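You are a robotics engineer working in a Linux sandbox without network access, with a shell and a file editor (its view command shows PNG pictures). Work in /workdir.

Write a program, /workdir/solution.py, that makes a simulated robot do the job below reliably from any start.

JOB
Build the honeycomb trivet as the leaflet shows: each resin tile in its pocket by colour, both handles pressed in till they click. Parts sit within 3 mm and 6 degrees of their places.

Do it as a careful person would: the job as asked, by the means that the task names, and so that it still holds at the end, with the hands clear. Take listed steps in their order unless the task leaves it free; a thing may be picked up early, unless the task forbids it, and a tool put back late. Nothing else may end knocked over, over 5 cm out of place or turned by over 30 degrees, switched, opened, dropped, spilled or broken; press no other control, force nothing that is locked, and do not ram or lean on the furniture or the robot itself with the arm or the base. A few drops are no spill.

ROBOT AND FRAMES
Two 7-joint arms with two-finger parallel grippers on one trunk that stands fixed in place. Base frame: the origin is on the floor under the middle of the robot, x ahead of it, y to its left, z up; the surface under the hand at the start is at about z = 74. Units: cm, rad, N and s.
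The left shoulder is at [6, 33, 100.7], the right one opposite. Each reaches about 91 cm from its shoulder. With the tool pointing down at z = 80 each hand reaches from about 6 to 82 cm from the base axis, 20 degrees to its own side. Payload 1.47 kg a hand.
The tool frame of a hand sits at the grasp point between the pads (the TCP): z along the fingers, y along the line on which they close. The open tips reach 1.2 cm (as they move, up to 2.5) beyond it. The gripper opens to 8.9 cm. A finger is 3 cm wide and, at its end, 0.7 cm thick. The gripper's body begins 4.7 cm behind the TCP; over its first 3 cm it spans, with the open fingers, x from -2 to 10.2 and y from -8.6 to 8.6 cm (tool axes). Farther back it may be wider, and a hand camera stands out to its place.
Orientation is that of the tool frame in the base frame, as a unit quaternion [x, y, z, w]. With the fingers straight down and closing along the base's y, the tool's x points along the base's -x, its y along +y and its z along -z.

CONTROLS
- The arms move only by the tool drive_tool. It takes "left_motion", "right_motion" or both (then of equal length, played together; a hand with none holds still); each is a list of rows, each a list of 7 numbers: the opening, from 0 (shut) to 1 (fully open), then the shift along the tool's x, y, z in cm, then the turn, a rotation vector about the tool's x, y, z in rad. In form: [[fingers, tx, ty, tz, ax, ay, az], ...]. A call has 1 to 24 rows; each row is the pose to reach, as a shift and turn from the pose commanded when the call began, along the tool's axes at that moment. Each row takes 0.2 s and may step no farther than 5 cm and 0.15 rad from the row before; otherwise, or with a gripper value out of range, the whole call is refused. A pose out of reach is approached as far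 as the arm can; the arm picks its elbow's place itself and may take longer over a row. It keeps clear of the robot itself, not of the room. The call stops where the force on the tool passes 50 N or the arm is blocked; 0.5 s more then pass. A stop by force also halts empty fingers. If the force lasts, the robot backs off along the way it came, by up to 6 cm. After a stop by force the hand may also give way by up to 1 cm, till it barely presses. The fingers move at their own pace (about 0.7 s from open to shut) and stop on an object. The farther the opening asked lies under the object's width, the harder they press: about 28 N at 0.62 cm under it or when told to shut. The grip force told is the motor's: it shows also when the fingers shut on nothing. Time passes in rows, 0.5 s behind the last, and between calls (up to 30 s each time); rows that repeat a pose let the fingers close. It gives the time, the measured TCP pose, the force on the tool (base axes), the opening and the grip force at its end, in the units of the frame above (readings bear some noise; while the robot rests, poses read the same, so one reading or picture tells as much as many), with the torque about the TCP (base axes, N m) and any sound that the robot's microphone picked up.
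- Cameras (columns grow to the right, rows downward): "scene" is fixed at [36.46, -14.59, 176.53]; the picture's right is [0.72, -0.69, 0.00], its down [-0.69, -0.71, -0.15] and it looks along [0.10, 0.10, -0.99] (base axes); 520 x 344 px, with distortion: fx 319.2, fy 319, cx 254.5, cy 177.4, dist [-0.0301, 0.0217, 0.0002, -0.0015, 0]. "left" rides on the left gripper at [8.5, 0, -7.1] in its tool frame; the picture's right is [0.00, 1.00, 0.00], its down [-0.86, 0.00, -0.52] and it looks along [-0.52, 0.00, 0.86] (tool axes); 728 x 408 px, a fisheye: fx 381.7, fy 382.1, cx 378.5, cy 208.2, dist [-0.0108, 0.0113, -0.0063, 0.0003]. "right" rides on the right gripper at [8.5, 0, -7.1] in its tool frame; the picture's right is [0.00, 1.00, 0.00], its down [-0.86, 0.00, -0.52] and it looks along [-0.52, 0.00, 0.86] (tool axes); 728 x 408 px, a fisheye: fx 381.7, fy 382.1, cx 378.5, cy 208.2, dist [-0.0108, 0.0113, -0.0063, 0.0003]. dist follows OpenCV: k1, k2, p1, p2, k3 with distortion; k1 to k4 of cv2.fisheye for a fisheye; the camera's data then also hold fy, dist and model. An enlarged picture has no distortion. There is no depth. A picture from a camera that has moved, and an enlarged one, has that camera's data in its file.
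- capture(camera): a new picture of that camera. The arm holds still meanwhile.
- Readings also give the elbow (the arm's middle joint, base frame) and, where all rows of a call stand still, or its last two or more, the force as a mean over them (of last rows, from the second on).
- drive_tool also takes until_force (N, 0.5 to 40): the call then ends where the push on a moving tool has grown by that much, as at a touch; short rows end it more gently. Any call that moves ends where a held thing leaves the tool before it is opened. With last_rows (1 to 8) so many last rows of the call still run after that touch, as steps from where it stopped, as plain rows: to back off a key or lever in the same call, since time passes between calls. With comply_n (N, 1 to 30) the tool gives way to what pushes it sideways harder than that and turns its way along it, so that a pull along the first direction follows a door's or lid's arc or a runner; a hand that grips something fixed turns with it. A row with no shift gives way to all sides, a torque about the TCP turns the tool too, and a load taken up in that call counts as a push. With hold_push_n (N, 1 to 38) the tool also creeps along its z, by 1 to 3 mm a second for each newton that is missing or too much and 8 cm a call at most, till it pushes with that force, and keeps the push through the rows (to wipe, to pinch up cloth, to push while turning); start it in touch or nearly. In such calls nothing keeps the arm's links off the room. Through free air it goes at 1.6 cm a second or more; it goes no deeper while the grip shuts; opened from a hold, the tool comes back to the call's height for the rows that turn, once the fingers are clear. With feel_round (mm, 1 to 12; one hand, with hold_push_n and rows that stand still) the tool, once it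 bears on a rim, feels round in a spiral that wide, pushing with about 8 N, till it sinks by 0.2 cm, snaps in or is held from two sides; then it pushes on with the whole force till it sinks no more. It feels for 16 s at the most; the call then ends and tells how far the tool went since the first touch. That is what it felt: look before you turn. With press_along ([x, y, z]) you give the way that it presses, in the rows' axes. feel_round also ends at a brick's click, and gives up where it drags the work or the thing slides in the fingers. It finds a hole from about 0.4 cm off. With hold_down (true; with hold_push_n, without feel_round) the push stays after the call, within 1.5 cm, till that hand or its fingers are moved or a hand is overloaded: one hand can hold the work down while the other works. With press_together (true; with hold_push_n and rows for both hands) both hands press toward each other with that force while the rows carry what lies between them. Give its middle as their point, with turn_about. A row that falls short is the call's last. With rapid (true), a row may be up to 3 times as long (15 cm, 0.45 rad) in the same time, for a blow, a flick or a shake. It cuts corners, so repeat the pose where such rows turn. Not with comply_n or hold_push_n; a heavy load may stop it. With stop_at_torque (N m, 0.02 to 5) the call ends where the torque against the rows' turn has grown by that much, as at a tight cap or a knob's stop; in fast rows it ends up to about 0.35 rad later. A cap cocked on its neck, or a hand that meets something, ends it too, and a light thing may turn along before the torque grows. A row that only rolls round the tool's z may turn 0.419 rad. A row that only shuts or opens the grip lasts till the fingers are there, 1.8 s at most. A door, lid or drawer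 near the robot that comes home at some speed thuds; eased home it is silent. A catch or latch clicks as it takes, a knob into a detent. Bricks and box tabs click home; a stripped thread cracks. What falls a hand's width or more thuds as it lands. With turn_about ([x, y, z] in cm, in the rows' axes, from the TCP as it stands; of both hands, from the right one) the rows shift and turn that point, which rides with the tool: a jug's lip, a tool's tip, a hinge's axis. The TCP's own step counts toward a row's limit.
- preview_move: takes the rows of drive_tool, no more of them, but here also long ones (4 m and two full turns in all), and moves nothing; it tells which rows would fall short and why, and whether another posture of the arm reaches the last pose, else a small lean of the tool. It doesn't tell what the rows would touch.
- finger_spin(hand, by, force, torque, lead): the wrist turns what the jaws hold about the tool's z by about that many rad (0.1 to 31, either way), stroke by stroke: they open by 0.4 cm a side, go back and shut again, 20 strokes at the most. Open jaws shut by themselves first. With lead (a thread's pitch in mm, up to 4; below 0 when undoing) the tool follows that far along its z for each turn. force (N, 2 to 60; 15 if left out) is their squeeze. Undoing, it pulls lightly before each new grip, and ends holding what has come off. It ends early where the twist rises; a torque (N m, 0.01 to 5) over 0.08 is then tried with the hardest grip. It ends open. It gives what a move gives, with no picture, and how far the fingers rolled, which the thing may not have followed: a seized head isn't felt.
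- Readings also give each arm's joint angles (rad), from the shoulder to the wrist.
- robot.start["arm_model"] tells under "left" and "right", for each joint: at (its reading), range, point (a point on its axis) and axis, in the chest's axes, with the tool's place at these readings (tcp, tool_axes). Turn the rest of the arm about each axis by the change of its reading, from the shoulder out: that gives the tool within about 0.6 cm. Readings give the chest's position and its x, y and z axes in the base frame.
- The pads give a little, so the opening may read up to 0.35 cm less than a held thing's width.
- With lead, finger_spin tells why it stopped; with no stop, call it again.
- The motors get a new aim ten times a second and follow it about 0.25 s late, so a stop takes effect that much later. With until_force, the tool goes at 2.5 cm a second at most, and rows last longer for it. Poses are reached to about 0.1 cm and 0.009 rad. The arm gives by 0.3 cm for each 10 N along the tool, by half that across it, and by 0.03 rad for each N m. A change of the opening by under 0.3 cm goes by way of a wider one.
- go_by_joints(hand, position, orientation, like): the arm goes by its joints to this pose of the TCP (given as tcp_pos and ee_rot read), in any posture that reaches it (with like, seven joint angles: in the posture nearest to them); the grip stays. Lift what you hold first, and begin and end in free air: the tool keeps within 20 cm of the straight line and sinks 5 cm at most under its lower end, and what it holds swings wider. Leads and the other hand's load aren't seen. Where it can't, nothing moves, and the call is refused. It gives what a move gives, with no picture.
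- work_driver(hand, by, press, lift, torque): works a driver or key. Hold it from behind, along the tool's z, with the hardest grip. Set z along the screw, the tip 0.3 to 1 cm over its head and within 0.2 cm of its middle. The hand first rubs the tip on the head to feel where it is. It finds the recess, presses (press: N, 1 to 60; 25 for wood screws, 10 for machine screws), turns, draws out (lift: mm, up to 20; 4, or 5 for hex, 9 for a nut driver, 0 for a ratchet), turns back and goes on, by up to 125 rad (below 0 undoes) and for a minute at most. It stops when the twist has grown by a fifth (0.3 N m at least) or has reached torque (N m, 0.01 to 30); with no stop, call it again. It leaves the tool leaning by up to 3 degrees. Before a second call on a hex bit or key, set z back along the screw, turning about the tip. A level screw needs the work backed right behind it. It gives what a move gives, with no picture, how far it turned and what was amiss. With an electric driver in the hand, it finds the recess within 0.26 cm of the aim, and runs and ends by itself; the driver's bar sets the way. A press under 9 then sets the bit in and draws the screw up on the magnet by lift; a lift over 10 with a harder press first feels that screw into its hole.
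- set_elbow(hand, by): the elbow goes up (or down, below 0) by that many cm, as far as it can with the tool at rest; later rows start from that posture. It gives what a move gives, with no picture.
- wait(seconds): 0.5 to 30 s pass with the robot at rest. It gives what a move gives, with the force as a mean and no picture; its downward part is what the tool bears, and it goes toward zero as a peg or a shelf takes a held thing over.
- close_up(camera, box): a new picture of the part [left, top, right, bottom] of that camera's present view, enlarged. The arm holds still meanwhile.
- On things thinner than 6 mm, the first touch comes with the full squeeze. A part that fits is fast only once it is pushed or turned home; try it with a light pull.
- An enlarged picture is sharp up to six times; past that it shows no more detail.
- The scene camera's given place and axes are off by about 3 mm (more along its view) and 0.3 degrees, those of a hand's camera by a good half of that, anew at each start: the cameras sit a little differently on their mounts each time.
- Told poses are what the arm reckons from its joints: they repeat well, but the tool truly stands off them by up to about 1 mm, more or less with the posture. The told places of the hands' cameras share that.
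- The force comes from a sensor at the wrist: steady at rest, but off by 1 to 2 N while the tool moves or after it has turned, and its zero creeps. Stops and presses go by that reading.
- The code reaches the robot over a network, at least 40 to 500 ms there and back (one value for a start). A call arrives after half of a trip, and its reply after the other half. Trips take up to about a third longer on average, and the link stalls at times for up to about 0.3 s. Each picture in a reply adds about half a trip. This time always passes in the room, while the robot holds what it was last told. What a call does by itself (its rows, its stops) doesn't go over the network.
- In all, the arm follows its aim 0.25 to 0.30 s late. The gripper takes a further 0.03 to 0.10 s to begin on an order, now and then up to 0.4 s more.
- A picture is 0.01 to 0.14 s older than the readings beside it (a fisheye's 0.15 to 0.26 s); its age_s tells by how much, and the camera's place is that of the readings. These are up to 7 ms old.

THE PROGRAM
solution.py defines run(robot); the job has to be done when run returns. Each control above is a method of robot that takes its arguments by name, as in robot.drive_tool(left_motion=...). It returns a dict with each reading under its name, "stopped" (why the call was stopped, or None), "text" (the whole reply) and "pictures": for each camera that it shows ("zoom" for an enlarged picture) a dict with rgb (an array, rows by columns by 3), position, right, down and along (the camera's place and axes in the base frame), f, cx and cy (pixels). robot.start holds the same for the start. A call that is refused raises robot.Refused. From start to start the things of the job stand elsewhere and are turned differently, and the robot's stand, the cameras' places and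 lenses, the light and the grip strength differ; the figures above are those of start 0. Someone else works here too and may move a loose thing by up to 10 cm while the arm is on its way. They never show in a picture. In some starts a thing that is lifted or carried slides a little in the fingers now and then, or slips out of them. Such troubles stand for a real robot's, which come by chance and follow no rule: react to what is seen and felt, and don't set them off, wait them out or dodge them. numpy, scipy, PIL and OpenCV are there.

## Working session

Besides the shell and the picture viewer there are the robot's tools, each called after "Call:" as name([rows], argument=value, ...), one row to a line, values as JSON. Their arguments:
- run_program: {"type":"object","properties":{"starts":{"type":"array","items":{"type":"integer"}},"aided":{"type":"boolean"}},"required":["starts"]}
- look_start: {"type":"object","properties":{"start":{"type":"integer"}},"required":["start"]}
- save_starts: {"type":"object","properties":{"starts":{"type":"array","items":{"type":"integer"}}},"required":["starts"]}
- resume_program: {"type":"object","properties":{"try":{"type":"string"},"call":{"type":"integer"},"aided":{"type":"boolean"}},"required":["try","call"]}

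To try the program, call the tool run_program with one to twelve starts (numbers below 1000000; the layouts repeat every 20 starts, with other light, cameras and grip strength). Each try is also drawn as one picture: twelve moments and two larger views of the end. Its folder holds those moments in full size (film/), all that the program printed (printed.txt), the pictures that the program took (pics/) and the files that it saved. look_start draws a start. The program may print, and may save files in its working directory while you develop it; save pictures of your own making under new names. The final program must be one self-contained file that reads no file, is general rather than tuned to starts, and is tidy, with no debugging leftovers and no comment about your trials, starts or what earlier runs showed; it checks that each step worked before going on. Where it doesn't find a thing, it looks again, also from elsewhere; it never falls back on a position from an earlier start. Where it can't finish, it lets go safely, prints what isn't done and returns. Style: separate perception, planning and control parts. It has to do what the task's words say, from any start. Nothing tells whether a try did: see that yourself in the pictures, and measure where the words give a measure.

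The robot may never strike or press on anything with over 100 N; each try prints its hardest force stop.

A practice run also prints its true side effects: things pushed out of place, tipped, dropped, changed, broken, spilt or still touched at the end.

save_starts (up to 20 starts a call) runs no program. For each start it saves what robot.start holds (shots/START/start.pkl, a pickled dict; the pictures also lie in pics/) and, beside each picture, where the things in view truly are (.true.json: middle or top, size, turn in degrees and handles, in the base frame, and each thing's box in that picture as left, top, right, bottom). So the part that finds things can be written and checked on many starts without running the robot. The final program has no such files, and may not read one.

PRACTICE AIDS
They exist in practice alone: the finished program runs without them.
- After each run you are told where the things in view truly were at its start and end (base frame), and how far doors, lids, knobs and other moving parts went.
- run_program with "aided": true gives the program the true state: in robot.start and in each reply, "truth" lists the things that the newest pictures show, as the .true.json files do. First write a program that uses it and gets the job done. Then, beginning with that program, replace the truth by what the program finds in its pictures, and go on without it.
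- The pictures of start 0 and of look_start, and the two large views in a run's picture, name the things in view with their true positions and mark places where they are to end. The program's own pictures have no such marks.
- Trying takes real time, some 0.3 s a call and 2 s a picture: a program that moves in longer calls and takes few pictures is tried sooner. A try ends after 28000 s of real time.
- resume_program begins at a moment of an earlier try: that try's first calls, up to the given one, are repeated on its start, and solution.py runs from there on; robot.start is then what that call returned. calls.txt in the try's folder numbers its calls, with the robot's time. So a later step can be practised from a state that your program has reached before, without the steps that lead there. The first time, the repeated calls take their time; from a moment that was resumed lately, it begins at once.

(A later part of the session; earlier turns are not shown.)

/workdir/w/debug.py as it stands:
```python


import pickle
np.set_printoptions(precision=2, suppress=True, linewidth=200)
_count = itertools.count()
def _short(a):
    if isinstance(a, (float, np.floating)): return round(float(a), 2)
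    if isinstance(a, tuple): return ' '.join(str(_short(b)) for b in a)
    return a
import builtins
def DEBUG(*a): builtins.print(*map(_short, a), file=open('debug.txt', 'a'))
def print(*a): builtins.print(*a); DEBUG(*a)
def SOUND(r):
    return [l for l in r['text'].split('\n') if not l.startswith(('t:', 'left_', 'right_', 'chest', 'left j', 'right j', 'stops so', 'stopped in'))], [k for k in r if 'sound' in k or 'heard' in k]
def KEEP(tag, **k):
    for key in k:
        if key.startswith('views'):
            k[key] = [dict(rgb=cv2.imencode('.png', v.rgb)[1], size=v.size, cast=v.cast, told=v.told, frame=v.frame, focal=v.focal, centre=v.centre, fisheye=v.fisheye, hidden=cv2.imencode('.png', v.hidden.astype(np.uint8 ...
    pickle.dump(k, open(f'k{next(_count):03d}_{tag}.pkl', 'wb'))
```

Call:
run_program(starts=[200,201,203,204,208,209,210,212,214,215,217,219])

```text
start 200: the program ran to its end; ended at 679 s after 361 calls; force stops 0; side effects: none; picture: runs/014_start200/film.png
truly, at the start (base frame, cm): trivet base middle [50.5, -5.6, 75.3], turned 163.0 degrees; red resin tile middle [73.1, 9.9, 75.9], turned -91.0 degrees; blue resin tile middle [61.2, -24.6, 75.9], turned 129.0 degrees; orange resin tile middle [56.6, 22.3, 75.9], turned 29.0 degrees; green resin tile middle [45.2, 13.9, 75.0], turned 176.0 degrees; black resin tile middle [70.8, -11.9, 75.0], turned 72.0 degrees; purple resin tile middle [46.4, -27.0, 75.0], turned -98.0 degrees; yellow resin tile middle [62.3, 13.2, 75.9], turned -79.0 degrees; walnut handle middle [66.8, 22.0, 77.1], turned -90.0 degrees; walnut handle middle [66.8, -34.0, 77.1], turned -90.0 degrees; four-tile board middle [62.3, 17.5, 74.9], turned -90.0 degrees; orange t-shirt middle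 [65.3, 38.3, 77.1], its own corners (two of the hem, then the upper outer ends) [[62.0, 37.3, 74.7], [64.9, 36.8, 74.1], [71.5, 29.9, 74.1], [62.9, 48.2, 74.2]], the middle of its top edge [70.0, 41.0, 74.2], 21% lying open; three-tile board middle [62.3, -29.5, 74.9], turned -90.0 degrees
truly, at the end (base frame, cm): trivet base middle [50.5, -5.6, 75.3], turned 163.0 degrees; red resin tile middle [45.3, -4.0, 76.9], turned 102.0 degrees; blue resin tile middle [46.5, -9.3, 76.9], turned -137.0 degrees; orange resin tile middle [51.6, -11.0, 76.9], turned 43.0 degrees; green resin tile middle [55.8, -7.3, 76.9], turned 162.0 degrees; black resin tile middle [54.6, -1.9, 76.9], turned 43.0 degrees; purple resin tile middle [49.3, -0.2, 76.9], turned 43.0 degrees; yellow resin tile middle [50.5, -5.6, 76.9], turned -78.0 degrees; walnut handle middle [40.3, -2.4, 77.9], turned -18.0 degrees; walnut handle middle [60.7, -8.8, 77.9], turned -18.0 degrees; jig jaw middle [54.2, 56.7, 74.6], turned 90.0 degrees; jig jaw middle [62.5, 57.4, 74.6], turned -90.0 degrees; orange t-shirt middle [65.3, 38.3, 77.1], its own corners (two of the hem, then the upper outer ends) [[62.0, 37.3, 74.7], [64.9, 36.8, 74.1], [71.5, 29.9, 74.1], [62.9, 48.2, 74.2]], the middle of its top edge [70.0, 41.0, 74.2], 21% lying open; pink polishing cloth middle [69.7, -50.2, 76.5], its own corners [[72.6, -60.1, 74.7], [63.9, -56.0, 74.7], [64.2, -40.9, 75.1], [72.1, -44.1, 74.5]], 30% lying open; laundry basket middle [74.0, -50.5, 79.0], turned -90.0 degrees; three-tile board middle [62.3, -29.5, 74.9], turned -90.0 degrees
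The trivet is built.

start 201: the program ran to its end; ended at 750 s after 351 calls; force stops 0; side effects: none; picture: runs/014_start201/film.png
truly, at the start (base frame, cm): trivet base middle [53.8, -4.0, 75.3], turned -170.0 degrees; red resin tile middle [67.2, 11.5, 75.0], turned 8.0 degrees; blue resin tile middle [49.1, -22.4, 75.9], turned -10.0 degrees; orange resin tile middle [37.1, 29.7, 75.0], turned 15.0 degrees; green resin tile middle [35.9, 16.0, 75.0], turned -97.0 degrees; black resin tile middle [66.0, -20.2, 75.9], turned -107.0 degrees; purple resin tile middle [34.3, -22.3, 75.0], turned 19.0 degrees; yellow resin tile middle [58.0, 20.9, 75.9], turned 146.0 degrees; walnut handle middle [61.8, 27.0, 77.1], turned -90.0 degrees; walnut handle middle [61.8, -29.0, 77.1], turned -90.0 degrees; three-tile board middle [57.3, -24.5, 74.9], turned -90.0 degrees; four-tile board middle [57.3, 22.5, 74.9], turned -90.0 degrees; pink polishing cloth middle [64.7, -45.2, 76.5], its own corners [[67.6, -55.1, 74.7], [58.9, -51.0, 74.7], [59.2, -35.9, 75.1], [67.1, -39.1, 74.5]], 30% lying open
truly, at the end (base frame, cm): trivet base middle [53.8, -4.0, 75.3], turned -170.0 degrees; red resin tile middle [48.4, -5.0, 76.9], turned 130.0 degrees; blue resin tile middle [52.0, -9.1, 76.9], turned 130.0 degrees; orange resin tile middle [57.4, -8.2, 76.9], turned 130.0 degrees; green resin tile middle [59.3, -3.1, 76.9], turned 11.0 degrees; black resin tile middle [55.7, 1.2, 76.9], turned 10.0 degrees; purple resin tile middle [50.3, 0.1, 76.9], turned -110.0 degrees; yellow resin tile middle [53.9, -4.1, 76.9], turned 130.0 degrees; walnut handle middle [64.3, -2.2, 77.9], turned -170.0 degrees; walnut handle middle [43.3, -5.9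, 77.9], turned -170.0 degrees; orange t-shirt middle [60.3, 43.3, 77.1], its own corners (two of the hem, then the upper outer ends) [[57.0, 42.3, 74.7], [59.9, 41.8, 74.1], [66.5, 34.9, 74.1], [57.9, 53.2, 74.2]], the middle of its top edge [65.0, 46.0, 74.2], 21% lying open; pink polishing cloth middle [64.7, -45.2, 76.5], its own corners [[67.6, -55.1, 74.7], [58.9, -51.0, 74.7], [59.2, -35.9, 75.1], [67.1, -39.1, 74.5]], 30% lying open; laundry basket middle [69.0, -45.5, 79.0], turned -90.0 degrees; blue polishing cloth middle [73.6, -45.5, 76.4], its own corners [[75.3, -40.0, 74.5], [68.4, -36.6, 74.5], [69.3, -52.5, 74.5], [79.1, -55.1, 74.7]], 31% lying open
The trivet is built.

start 203: the program ran to its end; ended at 1015 s after 492 calls; force stops 0; side effects: none; picture: runs/014_start203/film.png
truly, at the start (base frame, cm): trivet base middle [56.9, -6.6, 75.3], turned -19.0 degrees; red resin tile middle [71.0, 13.2, 75.9], turned -90.0 degrees; blue resin tile middle [62.1, -23.8, 75.9], turned -67.0 degrees; orange resin tile middle [43.3, 25.6, 75.0], turned 19.0 degrees; green resin tile middle [52.0, 12.6, 75.9], turned -113.0 degrees; black resin tile middle [71.0, -25.2, 75.9], turned -107.0 degrees; purple resin tile middle [42.6, -27.3, 75.0], turned -178.0 degrees; yellow resin tile middle [63.3, 13.1, 75.9], turned -79.0 degrees; walnut handle middle [65.3, 22.3, 76.8], turned 149.0 degrees; walnut handle middle [68.4, -34.0, 76.8], turned 130.0 degrees; jig jaw middle [54.2, 56.7, 74.6], turned 90.0 degrees; three-tile board middle [62.3, -29.5, 74.9], turned -90.0 degrees; jig jaw middle [62.5, 57.4, 74.6], turned -90.0 degrees
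truly, at the end (base frame, cm): trivet base middle [56.9, -6.6, 75.3], turned -19.0 degrees; red resin tile middle [62.1, -8.3, 76.9], turned -79.0 degrees; blue resin tile middle [61.1, -2.9, 76.9], turned 41.0 degrees; orange resin tile middle [55.9, -1.2, 76.9], turned 41.0 degrees; green resin tile middle [51.7, -4.8, 76.9], turned 41.0 degrees; black resin tile middle [52.8, -10.1, 76.9], turned -19.0 degrees; purple resin tile middle [58.0, -12.0, 76.9], turned 101.0 degrees; yellow resin tile middle [56.9, -6.6, 76.9], turned -79.0 degrees; walnut handle middle [46.7, -3.1, 77.9], turned 161.0 degrees; walnut handle middle [67.0, -10.0, 77.9], turned 161.0 degrees; jig jaw middle [54.2, 56.7, 74.6], turned 90.0 degrees; pink polishing cloth middle [69.7, -50.2, 76.5], its own corners [[72.6, -60.1, 74.7], [63.9, -56.0, 74.7], [64.2, -40.9, 75.1], [72.1, -44.1, 74.5]], 30% lying open; laundry basket middle [74.0, -50.5, 79.0], turned -90.0 degrees; three-tile board middle [62.3, -29.5, 74.9], turned -90.0 degrees
Setback: stopped in row 8 (left hand): the held thing left the tool.
Setback: stopped in row 1 (left hand): the held thing left the tool.
Setback: the blue tile isn't where it was.
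The trivet is built.

start 204: the program did not end by itself; ended at 76 s after 41 calls; force stops 0; side effects: none; picture: runs/014_start204/film.png
truly, at the start (base frame, cm): trivet base middle [55.3, -6.2, 75.3], turned -98.0 degrees; red resin tile middle [66.0, 13.2, 75.9], turned -90.0 degrees; blue resin tile middle [56.3, -28.4, 75.9], turned 2.0 degrees; orange resin tile middle [35.7, 24.9, 75.0], turned 89.0 degrees; green resin tile middle [35.6, 17.2, 75.0], turned -106.0 degrees; black resin tile middle [66.0, -25.2, 75.9], turned -107.0 degrees; purple resin tile middle [37.9, -13.1, 75.0], turned 176.0 degrees; yellow resin tile middle [58.4, 12.9, 75.9], turned 161.0 degrees; walnut handle middle [61.8, 22.0, 77.1], turned -90.0 degrees; walnut handle middle [61.8, -34.0, 77.1], turned -90.0 degrees; four-tile board middle [57.3, 17.5, 74.9], turned -90.0 degrees; orange t-shirt middle [60.3, 38.3, 77.1], its own corners (two of the hem, then the upper outer ends) [[57.0, 37.3, 74.7], [59.9, 36.8, 74.1], [66.5, 29.9, 74.1], [57.9, 48.2, 74.2]], the middle of its top edge [65.0, 41.0, 74.2], 21% lying open; three-tile board middle [57.3, -29.5, 74.9], turned -90.0 degrees; jig jaw middle [49.2, 56.6, 74.6], turned 90.0 degrees; jig jaw middle [57.5, 57.4, 74.6], turned -90.0 degrees
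truly, at the end (base frame, cm): trivet base middle [55.3, -6.2, 75.3], turned -98.0 degrees; red resin tile middle [66.0, 13.2, 75.9], turned -90.0 degrees; blue resin tile middle [56.3, -28.4, 75.9], turned 2.0 degrees; orange resin tile middle [35.7, 24.9, 75.0], turned 89.0 degrees; green resin tile middle [35.6, 17.2, 75.0], turned -106.0 degrees; black resin tile middle [66.0, -25.2, 75.9], turned -107.0 degrees; purple resin tile middle [37.9, -13.1, 75.0], turned 176.0 degrees; yellow resin tile middle [58.4, 12.9, 75.9], turned 161.0 degrees; walnut handle middle [61.8, 22.0, 77.1], turned -90.0 degrees; walnut handle middle [61.8, -34.0, 77.1], turned -90.0 degrees; jig jaw middle [49.2, 56.6, 74.6], turned 90.0 degrees; jig jaw middle [57.5, 57.4, 74.6], turned -90.0 degrees; orange t-shirt middle [60.3, 38.3, 77.1], its own corners (two of the hem, then the upper outer ends) [[57.0, 37.3, 74.7], [59.9, 36.8, 74.1], [66.5, 29.9, 74.1], [57.9, 48.2, 74.2]], the middle of its top edge [65.0, 41.0, 74.2], 21% lying open; clamp knob middle [65.0, 57.0, 75.0], turned 90.0 degrees; three-tile board middle [57.3, -29.5, 74.9], turned -90.0 degrees

start 208: the simulator could not run this start; take another

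start 209: the program ran to its end; ended at 969 s after 505 calls; force stops 0; side effects: none; picture: runs/014_start209/film.png
truly, at the start (base frame, cm): trivet base middle [49.9, -3.8, 75.3], turned 178.0 degrees; red resin tile middle [71.0, 18.2, 75.9], turned -90.0 degrees; blue resin tile middle [61.4, -22.8, 75.9], turned 44.0 degrees; orange resin tile middle [36.6, 18.0, 75.0], turned 44.0 degrees; green resin tile middle [45.5, 11.4, 75.0], turned -166.0 degrees; black resin tile middle [69.8, -5.4, 75.0], turned -16.0 degrees; purple resin tile middle [50.9, -26.9, 75.9], turned 123.0 degrees; yellow resin tile middle [62.5, 17.3, 75.9], turned 22.0 degrees; walnut handle middle [66.8, 27.0, 77.1], turned -90.0 degrees; walnut handle middle [67.2, -29.2, 77.1], turned -86.0 degrees; three-tile board middle [62.4, -25.0, 74.9], turned -86.0 degrees; four-tile board middle [62.3, 22.5, 74.9], turned -90.0 degrees
truly, at the end (base frame, cm): trivet base middle [49.9, -3.8, 75.3], turned 178.0 degrees; red resin tile middle [44.4, -3.7, 76.9], turned -62.0 degrees; blue resin tile middle [47.0, -8.5, 76.9], turned 118.0 degrees; orange resin tile middle [52.5, -8.6, 76.9], turned 59.0 degrees; green resin tile middle [55.4, -3.9, 76.9], turned -2.0 degrees; black resin tile middle [52.8, 0.9, 76.9], turned -2.0 degrees; purple resin tile middle [47.3, 1.0, 76.9], turned 118.0 degrees; yellow resin tile middle [49.9, -3.8, 76.9], turned -2.0 degrees; walnut handle middle [39.2, -3.5, 77.9], turned -1.0 degrees; walnut handle middle [60.6, -4.1, 77.9], turned -2.0 degrees; jig jaw middle [54.2, 61.7, 74.6], turned 90.0 degrees; jig jaw middle [62.5, 62.4, 74.6], turned -90.0 degrees; orange t-shirt middle [65.3, 43.3, 77.1], its own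 corners (two of the hem, then the upper outer ends) [[62.0, 42.3, 74.7], [64.9, 41.8, 74.1], [71.5, 34.9, 74.1], [62.9, 53.2, 74.2]], the middle of its top edge [70.0, 46.0, 74.2], 21% lying open; pink polishing cloth middle [69.7, -45.2, 76.5], its own corners [[72.6, -55.1, 74.7], [63.9, -51.0, 74.7], [64.2, -35.9, 75.1], [72.1, -39.1, 74.5]], 30% lying open; clamp knob middle [70.0, 62.0, 75.0], turned 90.0 degrees; laundry basket middle [74.0, -45.5, 79.0], turned -90.0 degrees
Setback: stopped in row 5 (left hand): the held thing left the tool.
Setback: stopped in row 5 (left hand): the held thing left the tool.
Setback: the yellow tile isn't where it was.
Setback: stopped in row 5 (right hand): the held thing left the tool.
The trivet is built.

start 210: the program ran to its end; ended at 746 s after 357 calls; force stops 0; side effects: none; picture: runs/014_start210/film.png
truly, at the start (base frame, cm): trivet base middle [43.6, -2.0, 75.3], turned 166.0 degrees; red resin tile middle [66.0, 18.2, 75.9], turned -90.0 degrees; blue resin tile middle [57.2, -20.2, 75.9], turned -73.0 degrees; orange resin tile middle [44.3, 31.5, 75.6], turned 134.0 degrees; green resin tile middle [38.1, 15.6, 75.0], turned -99.0 degrees; black resin tile middle [65.9, -19.8, 75.9], turned -104.0 degrees; purple resin tile middle [45.4, -24.4, 75.9], turned 27.0 degrees; yellow resin tile middle [58.4, 22.0, 75.9], turned -96.0 degrees; walnut handle middle [61.8, 27.0, 77.1], turned -90.0 degrees; walnut handle middle [61.2, -26.0, 76.8], turned 97.0 degrees; four-tile board middle [57.3, 22.5, 74.9], turned -90.0 degrees; three-tile board middle [57.4, -24.5, 74.9], turned -87.0 degrees; orange t-shirt middle [60.3, 43.3, 77.1], its own corners (two of the hem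, then the upper outer ends) [[57.0, 42.3, 74.7], [59.9, 41.8, 74.1], [66.5, 34.9, 74.1], [57.9, 53.2, 74.2]], the middle of its top edge [65.0, 46.0, 74.2], 21% lying open
truly, at the end (base frame, cm): trivet base middle [43.5, -2.0, 75.3], turned 166.0 degrees; red resin tile middle [38.3, -0.7, 76.9], turned -75.0 degrees; blue resin tile middle [39.8, -5.9, 76.9], turned -14.0 degrees; orange resin tile middle [45.1, -7.3, 76.9], turned -135.0 degrees; green resin tile middle [48.9, -3.4, 76.9], turned -73.0 degrees; black resin tile middle [47.5, 1.9, 76.9], turned -15.0 degrees; purple resin tile middle [42.1, 3.3, 76.9], turned 166.0 degrees; yellow resin tile middle [43.5, -2.0, 76.9], turned -74.0 degrees; walnut handle middle [33.2, 0.7, 77.9], turned -14.0 degrees; walnut handle middle [53.9, -4.7, 77.9], turned 166.0 degrees; jig jaw middle [49.2, 61.6, 74.6], turned 90.0 degrees; orange t-shirt middle [60.3, 43.3, 77.1], its own corners (two of the hem, then the upper outer ends) [[57.0, 42.3, 74.7], [59.9, 41.8, 74.1], [66.5, 34.9, 74.1], [57.9, 53.2, 74.2]], the middle of its top edge [65.0, 46.0, 74.2], 21% lying open; pink polishing cloth middle [64.7, -45.2, 76.5], its own corners [[67.6, -55.1, 74.7], [58.9, -51.0, 74.7], [59.2, -35.9, 75.1], [67.1, -39.1, 74.5]], 30% lying open; laundry basket middle [69.0, -45.5, 79.0], turned -90.0 degrees; blue polishing cloth middle [73.6, -45.5, 76.4], its own corners [[75.3, -40.0, 74.5], [68.4, -36.6, 74.5], [69.3, -52.5, 74.5], [79.1, -55.1, 74.7]], 31% lying open
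The trivet is built.

start 212: the program ran to its end; ended at 696 s after 370 calls; force stops 0; side effects: none; picture: runs/014_start212/film.png
truly, at the start (base frame, cm): trivet base middle [54.0, 4.0, 75.3], turned -90.0 degrees; red resin tile middle [66.0, 23.2, 75.9], turned -90.0 degrees; blue resin tile middle [57.3, -15.2, 75.9], turned -76.0 degrees; orange resin tile middle [48.5, 34.3, 75.9], turned 96.0 degrees; green resin tile middle [37.4, 18.5, 75.0], turned 127.0 degrees; black resin tile middle [65.2, -13.6, 75.9], turned -153.0 degrees; purple resin tile middle [37.0, -3.0, 75.0], turned -52.0 degrees; yellow resin tile middle [58.4, 22.9, 75.9], turned -27.0 degrees; walnut handle middle [61.4, 37.9, 75.2], turned 56.0 degrees; walnut handle middle [61.8, -24.0, 77.1], turned -90.0 degrees; three-tile board middle [57.3, -19.5, 74.9], turned -90.0 degrees; four-tile board middle [57.3, 27.5, 74.9], turned -90.0 degrees; trivet leaflet middle [82.3, -5.4, 87.3], turned -88.0 degrees; pink polishing cloth middle [64.7, -40.2, 76.5], its own corners [[67.6, -50.1, 74.7], [58.9, -46.0, 74.7], [59.1, -30.9, 75.1], [67.1, -34.2, 74.5]], 30% lying open; laundry basket middle [69.0, -40.5, 79.0], turned -90.0 degrees; orange t-shirt middle [60.3, 48.3, 77.1], its own corners (two of the hem, then the upper outer ends) [[57.1, 47.3, 74.7], [59.9, 46.7, 74.1], [66.5, 39.9, 74.1], [57.9, 58.2, 74.2]], the middle of its top edge [65.0, 51.0, 74.2], 21% lying open
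truly, at the end (base frame, cm): trivet base middle [54.0, 4.0, 75.3], turned -90.0 degrees; red resin tile middle [54.1, -1.5, 76.9], turned -150.0 degrees; blue resin tile middle [58.8, 1.2, 76.9], turned -90.0 degrees; orange resin tile middle [58.8, 6.7, 76.9], turned 30.0 degrees; green resin tile middle [54.1, 9.5, 76.9], turned -90.0 degrees; black resin tile middle [49.2, 6.7, 76.9], turned -150.0 degrees; purple resin tile middle [49.3, 1.3, 76.9], turned 30.0 degrees; yellow resin tile middle [54.1, 4.0, 76.9], turned -30.0 degrees; walnut handle middle [54.0, 14.7, 77.9], turned -90.0 degrees; walnut handle middle [54.0, -6.7, 77.9], turned -90.0 degrees; orange t-shirt middle [60.3, 48.3, 77.1], its own corners (two of the hem, then the upper outer ends) [[57.1, 47.3, 74.7], [59.9, 46.7, 74.1], [66.6, 39.9, 74.1], [57.9, 58.2, 74.2]], the middle of its top edge [65.0, 51.0, 74.2], 21% lying open; pink polishing cloth middle [64.7, -40.2, 76.5], its own corners [[67.6, -50.1, 74.7], [58.9, -46.0, 74.7], [59.1, -30.9, 75.1], [67.1, -34.2, 74.5]], 30% lying open; clamp knob middle [65.0, 67.0, 75.0], turned 90.0 degrees; laundry basket middle [69.0, -40.5, 79.0], turned -90.0 degrees; four-tile board middle [57.3, 27.5, 74.9], turned -90.0 degrees
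The trivet is built.

start 214: the simulator could not run this start; take another

start 215: the program ran to its end; ended at 6796 s after 3888 calls; force stops 0; side effects: none; picture: runs/014_start215/film.png
truly, at the start (base frame, cm): trivet base middle [46.2, 9.9, 75.3], turned 6.0 degrees; red resin tile middle [66.0, 28.2, 75.9], turned -90.0 degrees; blue resin tile middle [54.5, -9.4, 75.9], turned 38.0 degrees; orange resin tile middle [38.8, 39.3, 75.0], turned -98.0 degrees; green resin tile middle [38.0, 27.9, 75.0], turned 61.0 degrees; black resin tile middle [66.0, -10.2, 75.9], turned -107.0 degrees; purple resin tile middle [36.4, -12.0, 75.0], turned 155.0 degrees; yellow resin tile middle [57.3, 28.2, 75.9], turned -79.0 degrees; walnut handle middle [61.8, 37.0, 77.1], turned -90.0 degrees; walnut handle middle [61.8, -19.0, 77.1], turned -90.0 degrees; three-tile board middle [57.3, -14.5, 74.9], turned -90.0 degrees; four-tile board middle [57.3, 32.5, 74.9], turned -90.0 degrees; orange t-shirt middle [60.3, 53.3, 77.1], its own corners (two of the hem, then the upper outer ends) [[57.1, 52.3, 74.7], [59.9, 51.7, 74.1], [66.5, 44.9, 74.1], [57.9, 63.2, 74.2]], the middle of its top edge [65.0, 56.0, 74.2], 21% lying open; trivet leaflet middle [83.8, 1.8, 87.3], turned -95.0 degrees; pink polishing cloth middle [64.7, -35.2, 76.5], its own corners [[67.6, -45.1, 74.7], [58.9, -41.0, 74.7], [59.1, -25.9, 75.1], [67.1, -29.2, 74.5]], 30% lying open
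truly, at the end (base frame, cm): trivet base middle [46.2, 9.9, 75.3], turned 6.0 degrees; red resin tile middle [66.0, 28.2, 75.9], turned -90.0 degrees; blue resin tile middle [54.5, -9.4, 75.9], turned 38.0 degrees; orange resin tile middle [38.8, 39.3, 75.0], turned -98.0 degrees; green resin tile middle [38.0, 27.9, 75.0], turned 61.0 degrees; black resin tile middle [66.0, -10.2, 75.9], turned -107.0 degrees; purple resin tile middle [36.4, -12.0, 75.0], turned 155.0 degrees; yellow resin tile middle [57.3, 28.2, 75.9], turned -79.0 degrees; walnut handle middle [61.8, 37.0, 77.1], turned -90.0 degrees; walnut handle middle [61.8, -19.0, 77.1], turned -90.0 degrees; orange t-shirt middle [60.3, 53.3, 77.1], its own corners (two of the hem, then the upper outer ends) [[57.1, 52.3, 74.7], [59.9, 51.7, 74.1], [66.5, 44.9, 74.1], [57.9, 63.2, 74.2]], the middle of its top edge [65.0, 56.0, 74.2], 21% lying open; jig jaw middle [49.2, 71.6, 74.6], turned 90.0 degrees; jig jaw middle [57.5, 72.4, 74.6], turned -90.0 degrees; four-tile board middle [57.3, 32.5, 74.9], turned -90.0 degrees; pink polishing cloth middle [64.7, -35.2, 76.5], its own corners [[67.6, -45.1, 74.7], [58.9, -41.0, 74.7], [59.1, -25.9, 75.1], [67.1, -29.2, 74.5]], 30% lying open; clamp knob middle [65.0, 72.0, 75.0], turned 90.0 degrees
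ll short.
Setback: the right hand fell short.
Setback: the right hand fell short.
Setback: the right hand fell short.
Setback: the right hand fell short.
Setback: the right hand fell short.
Setback: the right hand fell short.
Setback: the right hand fell short.
Setback: the right hand fell short.
Setback: the right hand fell short.
Setback: the right hand fell short.
Setback: the right hand fell short.
Setback: the right hand fell short.
Setback: the right hand fell short.
Setback: the right hand fell short.
Setback: the right hand fell short.
Setback: the right hand fell short.
Setback: the right hand fell short.
Setback: the right hand fell short.
Setback: the right hand fell short.
Setback: the right hand fell short.
Setback: the right hand fell short.
Setback: the right hand fell short.
Setback: the right hand fell short.
Setback: the right hand fell short.
Setback: the right hand fell short.
Setback: the right hand fell short.
Setback: the right hand fell short.
Setback: the right hand fell short.
Setback: the right hand fell short.
Setback: the right hand fell short.
Setback: the right hand fell short.
Setback: the right hand fell short.
Setback: the right hand fell short.
Setback: the right hand fell short.
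Setback: the right hand fell short.
Setback: the right hand fell short.
Setback: the right hand fell short.
Setback: the right hand fell short.
Setback: the right hand fell short.
Setback: the right hand fell short.
Setback: the right hand fell short.
Setback: the right hand fell short.
Setback: the right hand fell short.
Setback: the right hand fell short.
Setback: the right hand fell short.
Setback: the right hand fell short.
Setback: the right hand fell short.
Setback: the right hand fell short.
Setback: the right hand fell short.
Setback: the right hand fell short.
Setback: the right hand fell short.
Setback: the right hand fell short.
Setback: the right hand fell short.
Setback: the right hand fell short.
Setback: the right hand fell short.
Setback: the right hand fell short.
Setback: the right hand fell short.
Setback: the right hand fell short.
Setback: the right hand fell short.
Setback: the right hand fell short.
Setback: the right hand fell short.
Setback: the right hand fell short.
Setback: the right hand fell short.
Setback: the right hand fell short.
Setback: the right hand fell short.
Setback: the right hand fell short.
Not in place: yellow tile, orange tile, blue tile, red tile, purple tile, black tile, green tile, handle, handle.

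start 217: the program ran to its end; ended at 633 s after 335 calls; force stops 0; side effects: none; picture: runs/014_start217/film.png
truly, at the start (base frame, cm): trivet base middle [42.2, -8.5, 75.3], turned 1.0 degrees; red resin tile middle [67.8, 7.1, 75.5], turned 9.0 degrees; blue resin tile middle [57.3, -25.2, 75.9], turned -76.0 degrees; orange resin tile middle [45.9, 26.2, 75.7], turned 163.0 degrees; green resin tile middle [43.0, 13.6, 75.5], turned -47.0 degrees; black resin tile middle [66.0, -25.2, 75.9], turned -107.0 degrees; purple resin tile middle [52.7, -32.4, 75.9], turned -86.0 degrees; yellow resin tile middle [58.2, 16.2, 75.9], turned 138.0 degrees; walnut handle middle [61.8, 22.0, 77.1], turned -90.0 degrees; walnut handle middle [61.8, -34.0, 77.1], turned -90.0 degrees; three-tile board middle [57.3, -29.5, 74.9], turned -90.0 degrees; four-tile board middle [57.3, 17.5, 74.9], turned -90.0 degrees; pink polishing cloth middle [64.7, -50.2, 76.5], its own corners [[67.6, -60.1, 74.7], [58.9, -56.0, 74.7], [59.2, -40.9, 75.1], [67.1, -44.1, 74.5]], 30% lying open; laundry basket middle [69.0, -50.5, 79.0], turned -90.0 degrees; orange t-shirt middle [60.3, 38.3, 77.1], its own corners (two of the hem, then the upper outer ends) [[57.0, 37.3, 74.7], [59.9, 36.8, 74.1], [66.5, 29.9, 74.1], [57.9, 48.2, 74.2]], the middle of its top edge [65.0, 41.0, 74.2], 21% lying open; blue polishing cloth middle [73.6, -50.5, 76.4], its own corners [[75.3, -45.0, 74.5], [68.4, -41.6, 74.5], [69.3, -57.5, 74.5], [79.1, -60.1, 74.7]], 31% lying open
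truly, at the end (base frame, cm): trivet base middle [42.2, -8.5, 75.3], turned 1.0 degrees; red resin tile middle [47.7, -8.4, 76.9], turned 61.0 degrees; blue resin tile middle [44.9, -3.7, 76.9], turned 1.0 degrees; orange resin tile middle [39.4, -3.8, 76.9], turned -179.0 degrees; green resin tile middle [36.7, -8.6, 76.9], turned -59.0 degrees; black resin tile middle [39.6, -13.3, 76.9], turned 1.0 degrees; purple resin tile middle [45.1, -13.2, 76.9], turned 1.0 degrees; yellow resin tile middle [42.2, -8.5, 76.9], turned 121.0 degrees; walnut handle middle [31.5, -8.7, 77.9], turned -179.0 degrees; walnut handle middle [52.9, -8.3, 77.9], turned -179.0 degrees; jig jaw middle [49.2, 56.6, 74.6], turned 90.0 degrees; jig jaw middle [57.5, 57.4, 74.6], turned -90.0 degrees; pink polishing cloth middle [64.7, -50.2, 76.5], its own corners [[67.6, -60.1, 74.7], [58.9, -56.0, 74.7], [59.2, -40.9, 75.1], [67.1, -44.1, 74.5]], 30% lying open; orange t-shirt middle [60.3, 38.3, 77.1], its own corners (two of the hem, then the upper outer ends) [[57.0, 37.3, 74.7], [59.9, 36.8, 74.1], [66.5, 29.9, 74.1], [57.9, 48.2, 74.2]], the middle of its top edge [65.0, 41.0, 74.2], 21% lying open; clamp knob middle [65.0, 57.0, 75.0], turned 90.0 degrees; laundry basket middle [69.0, -50.5, 79.0], turned -90.0 degrees
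The trivet is built.

start 219: the program ran to its end; ended at 731 s after 365 calls; force stops 0; side effects: none; picture: runs/014_start219/film.png
truly, at the start (base frame, cm): trivet base middle [54.2, 3.3, 75.3], turned -90.0 degrees; red resin tile middle [67.2, 26.2, 75.9], turned 106.0 degrees; blue resin tile middle [57.3, -15.2, 75.9], turned -76.0 degrees; orange resin tile middle [51.8, 33.7, 75.9], turned 47.0 degrees; green resin tile middle [32.8, 25.8, 75.0], turned 46.0 degrees; black resin tile middle [65.0, -16.3, 75.9], turned -16.0 degrees; purple resin tile middle [37.3, -0.8, 75.0], turned -146.0 degrees; yellow resin tile middle [57.8, 24.6, 75.9], turned 16.0 degrees; walnut handle middle [61.8, 32.0, 77.1], turned -90.0 degrees; walnut handle middle [61.8, -24.0, 77.1], turned -90.0 degrees; four-tile board middle [57.3, 27.5, 74.9], turned -90.0 degrees; three-tile board middle [57.3, -19.5, 74.9], turned -90.0 degrees; orange t-shirt middle [60.3, 48.3, 77.1], its own corners (two of the hem, then the upper outer ends) [[57.1, 47.3, 74.7], [59.9, 46.7, 74.1], [66.5, 39.9, 74.1], [57.9, 58.2, 74.2]], the middle of its top edge [65.0, 51.0, 74.2], 21% lying open
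truly, at the end (base frame, cm): trivet base middle [54.2, 3.3, 75.3], turned -90.0 degrees; red resin tile middle [54.2, -2.2, 76.9], turned -150.0 degrees; blue resin tile middle [59.0, 0.6, 76.9], turned -90.0 degrees; orange resin tile middle [59.0, 6.0, 76.9], turned -30.0 degrees; green resin tile middle [54.3, 8.8, 76.9], turned 30.0 degrees; black resin tile middle [49.5, 6.0, 76.9], turned -30.0 degrees; purple resin tile middle [49.5, 0.5, 76.9], turned -30.0 degrees; yellow resin tile middle [54.3, 3.3, 76.9], turned 30.0 degrees; walnut handle middle [54.2, 14.0, 77.9], turned -90.0 degrees; walnut handle middle [54.2, -7.4, 77.9], turned -90.0 degrees; orange t-shirt middle [60.3, 48.3, 77.1], its own corners (two of the hem, then the upper outer ends) [[57.1, 47.3, 74.7], [59.9, 46.7, 74.1], [66.5, 39.9, 74.1], [57.9, 58.2, 74.2]], the middle of its top edge [65.0, 51.0, 74.2], 21% lying open; jig jaw middle [57.5, 67.4, 74.6], turned -90.0 degrees; pink polishing cloth middle [64.7, -40.2, 76.5], its own corners [[67.6, -50.1, 74.7], [58.9, -46.0, 74.7], [59.1, -30.9, 75.1], [67.1, -34.2, 74.5]], 30% lying open; clamp knob middle [65.0, 67.0, 75.0], turned 90.0 degrees; laundry basket middle [69.0, -40.5, 79.0], turned -90.0 degrees; four-tile board middle [57.3, 27.5, 74.9], turned -90.0 degrees
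Setback: stopped in row 9 (left hand): the held thing left the tool.
The trivet is built.
```

```bash
cd /workdir; ls; ls runs | tail -30; cat runs/014_start204/printed.txt | tail -30; tail -20 runs/014_start204/debug.txt; tail -8 runs/014_start204/calls.txt; wc -l src/*.py w/debug.py solution.py
```

```text
__pycache__
mk.sh
pics
runs
shots
solution.py
src
start0
w
006_start4
007_start0
008_start4
009_start19
009_start4
010_start4
011_start4
012_start12
012_start19
012_start7
013_start102
013_start105
013_start106
013_start107
013_start111
013_start113
013_start116
013_start118
014_start200
014_start201
014_start203
014_start204
014_start208
014_start209
014_start210
014_start212
014_start214
014_start215
014_start217
014_start219
34 62.6 s wait
35 63.8 s capture
36 66.4 s drive_tool
37 68.0 s wait
38 69.4 s capture
39 72.2 s drive_tool
40 73.9 s wait
41 75.4 s capture
   104 src/a_head.py
   117 src/b_shapes.py
   211 src/c_view.py
   396 src/d_find.py
   325 src/e_plan.py
   153 src/f_control.py
   517 src/g_job.py
    19 w/debug.py
  1842 solution.py
  3684 totaltail: cannot open 'runs/014_start204/debug.txt' for reading: No such file or directory
```

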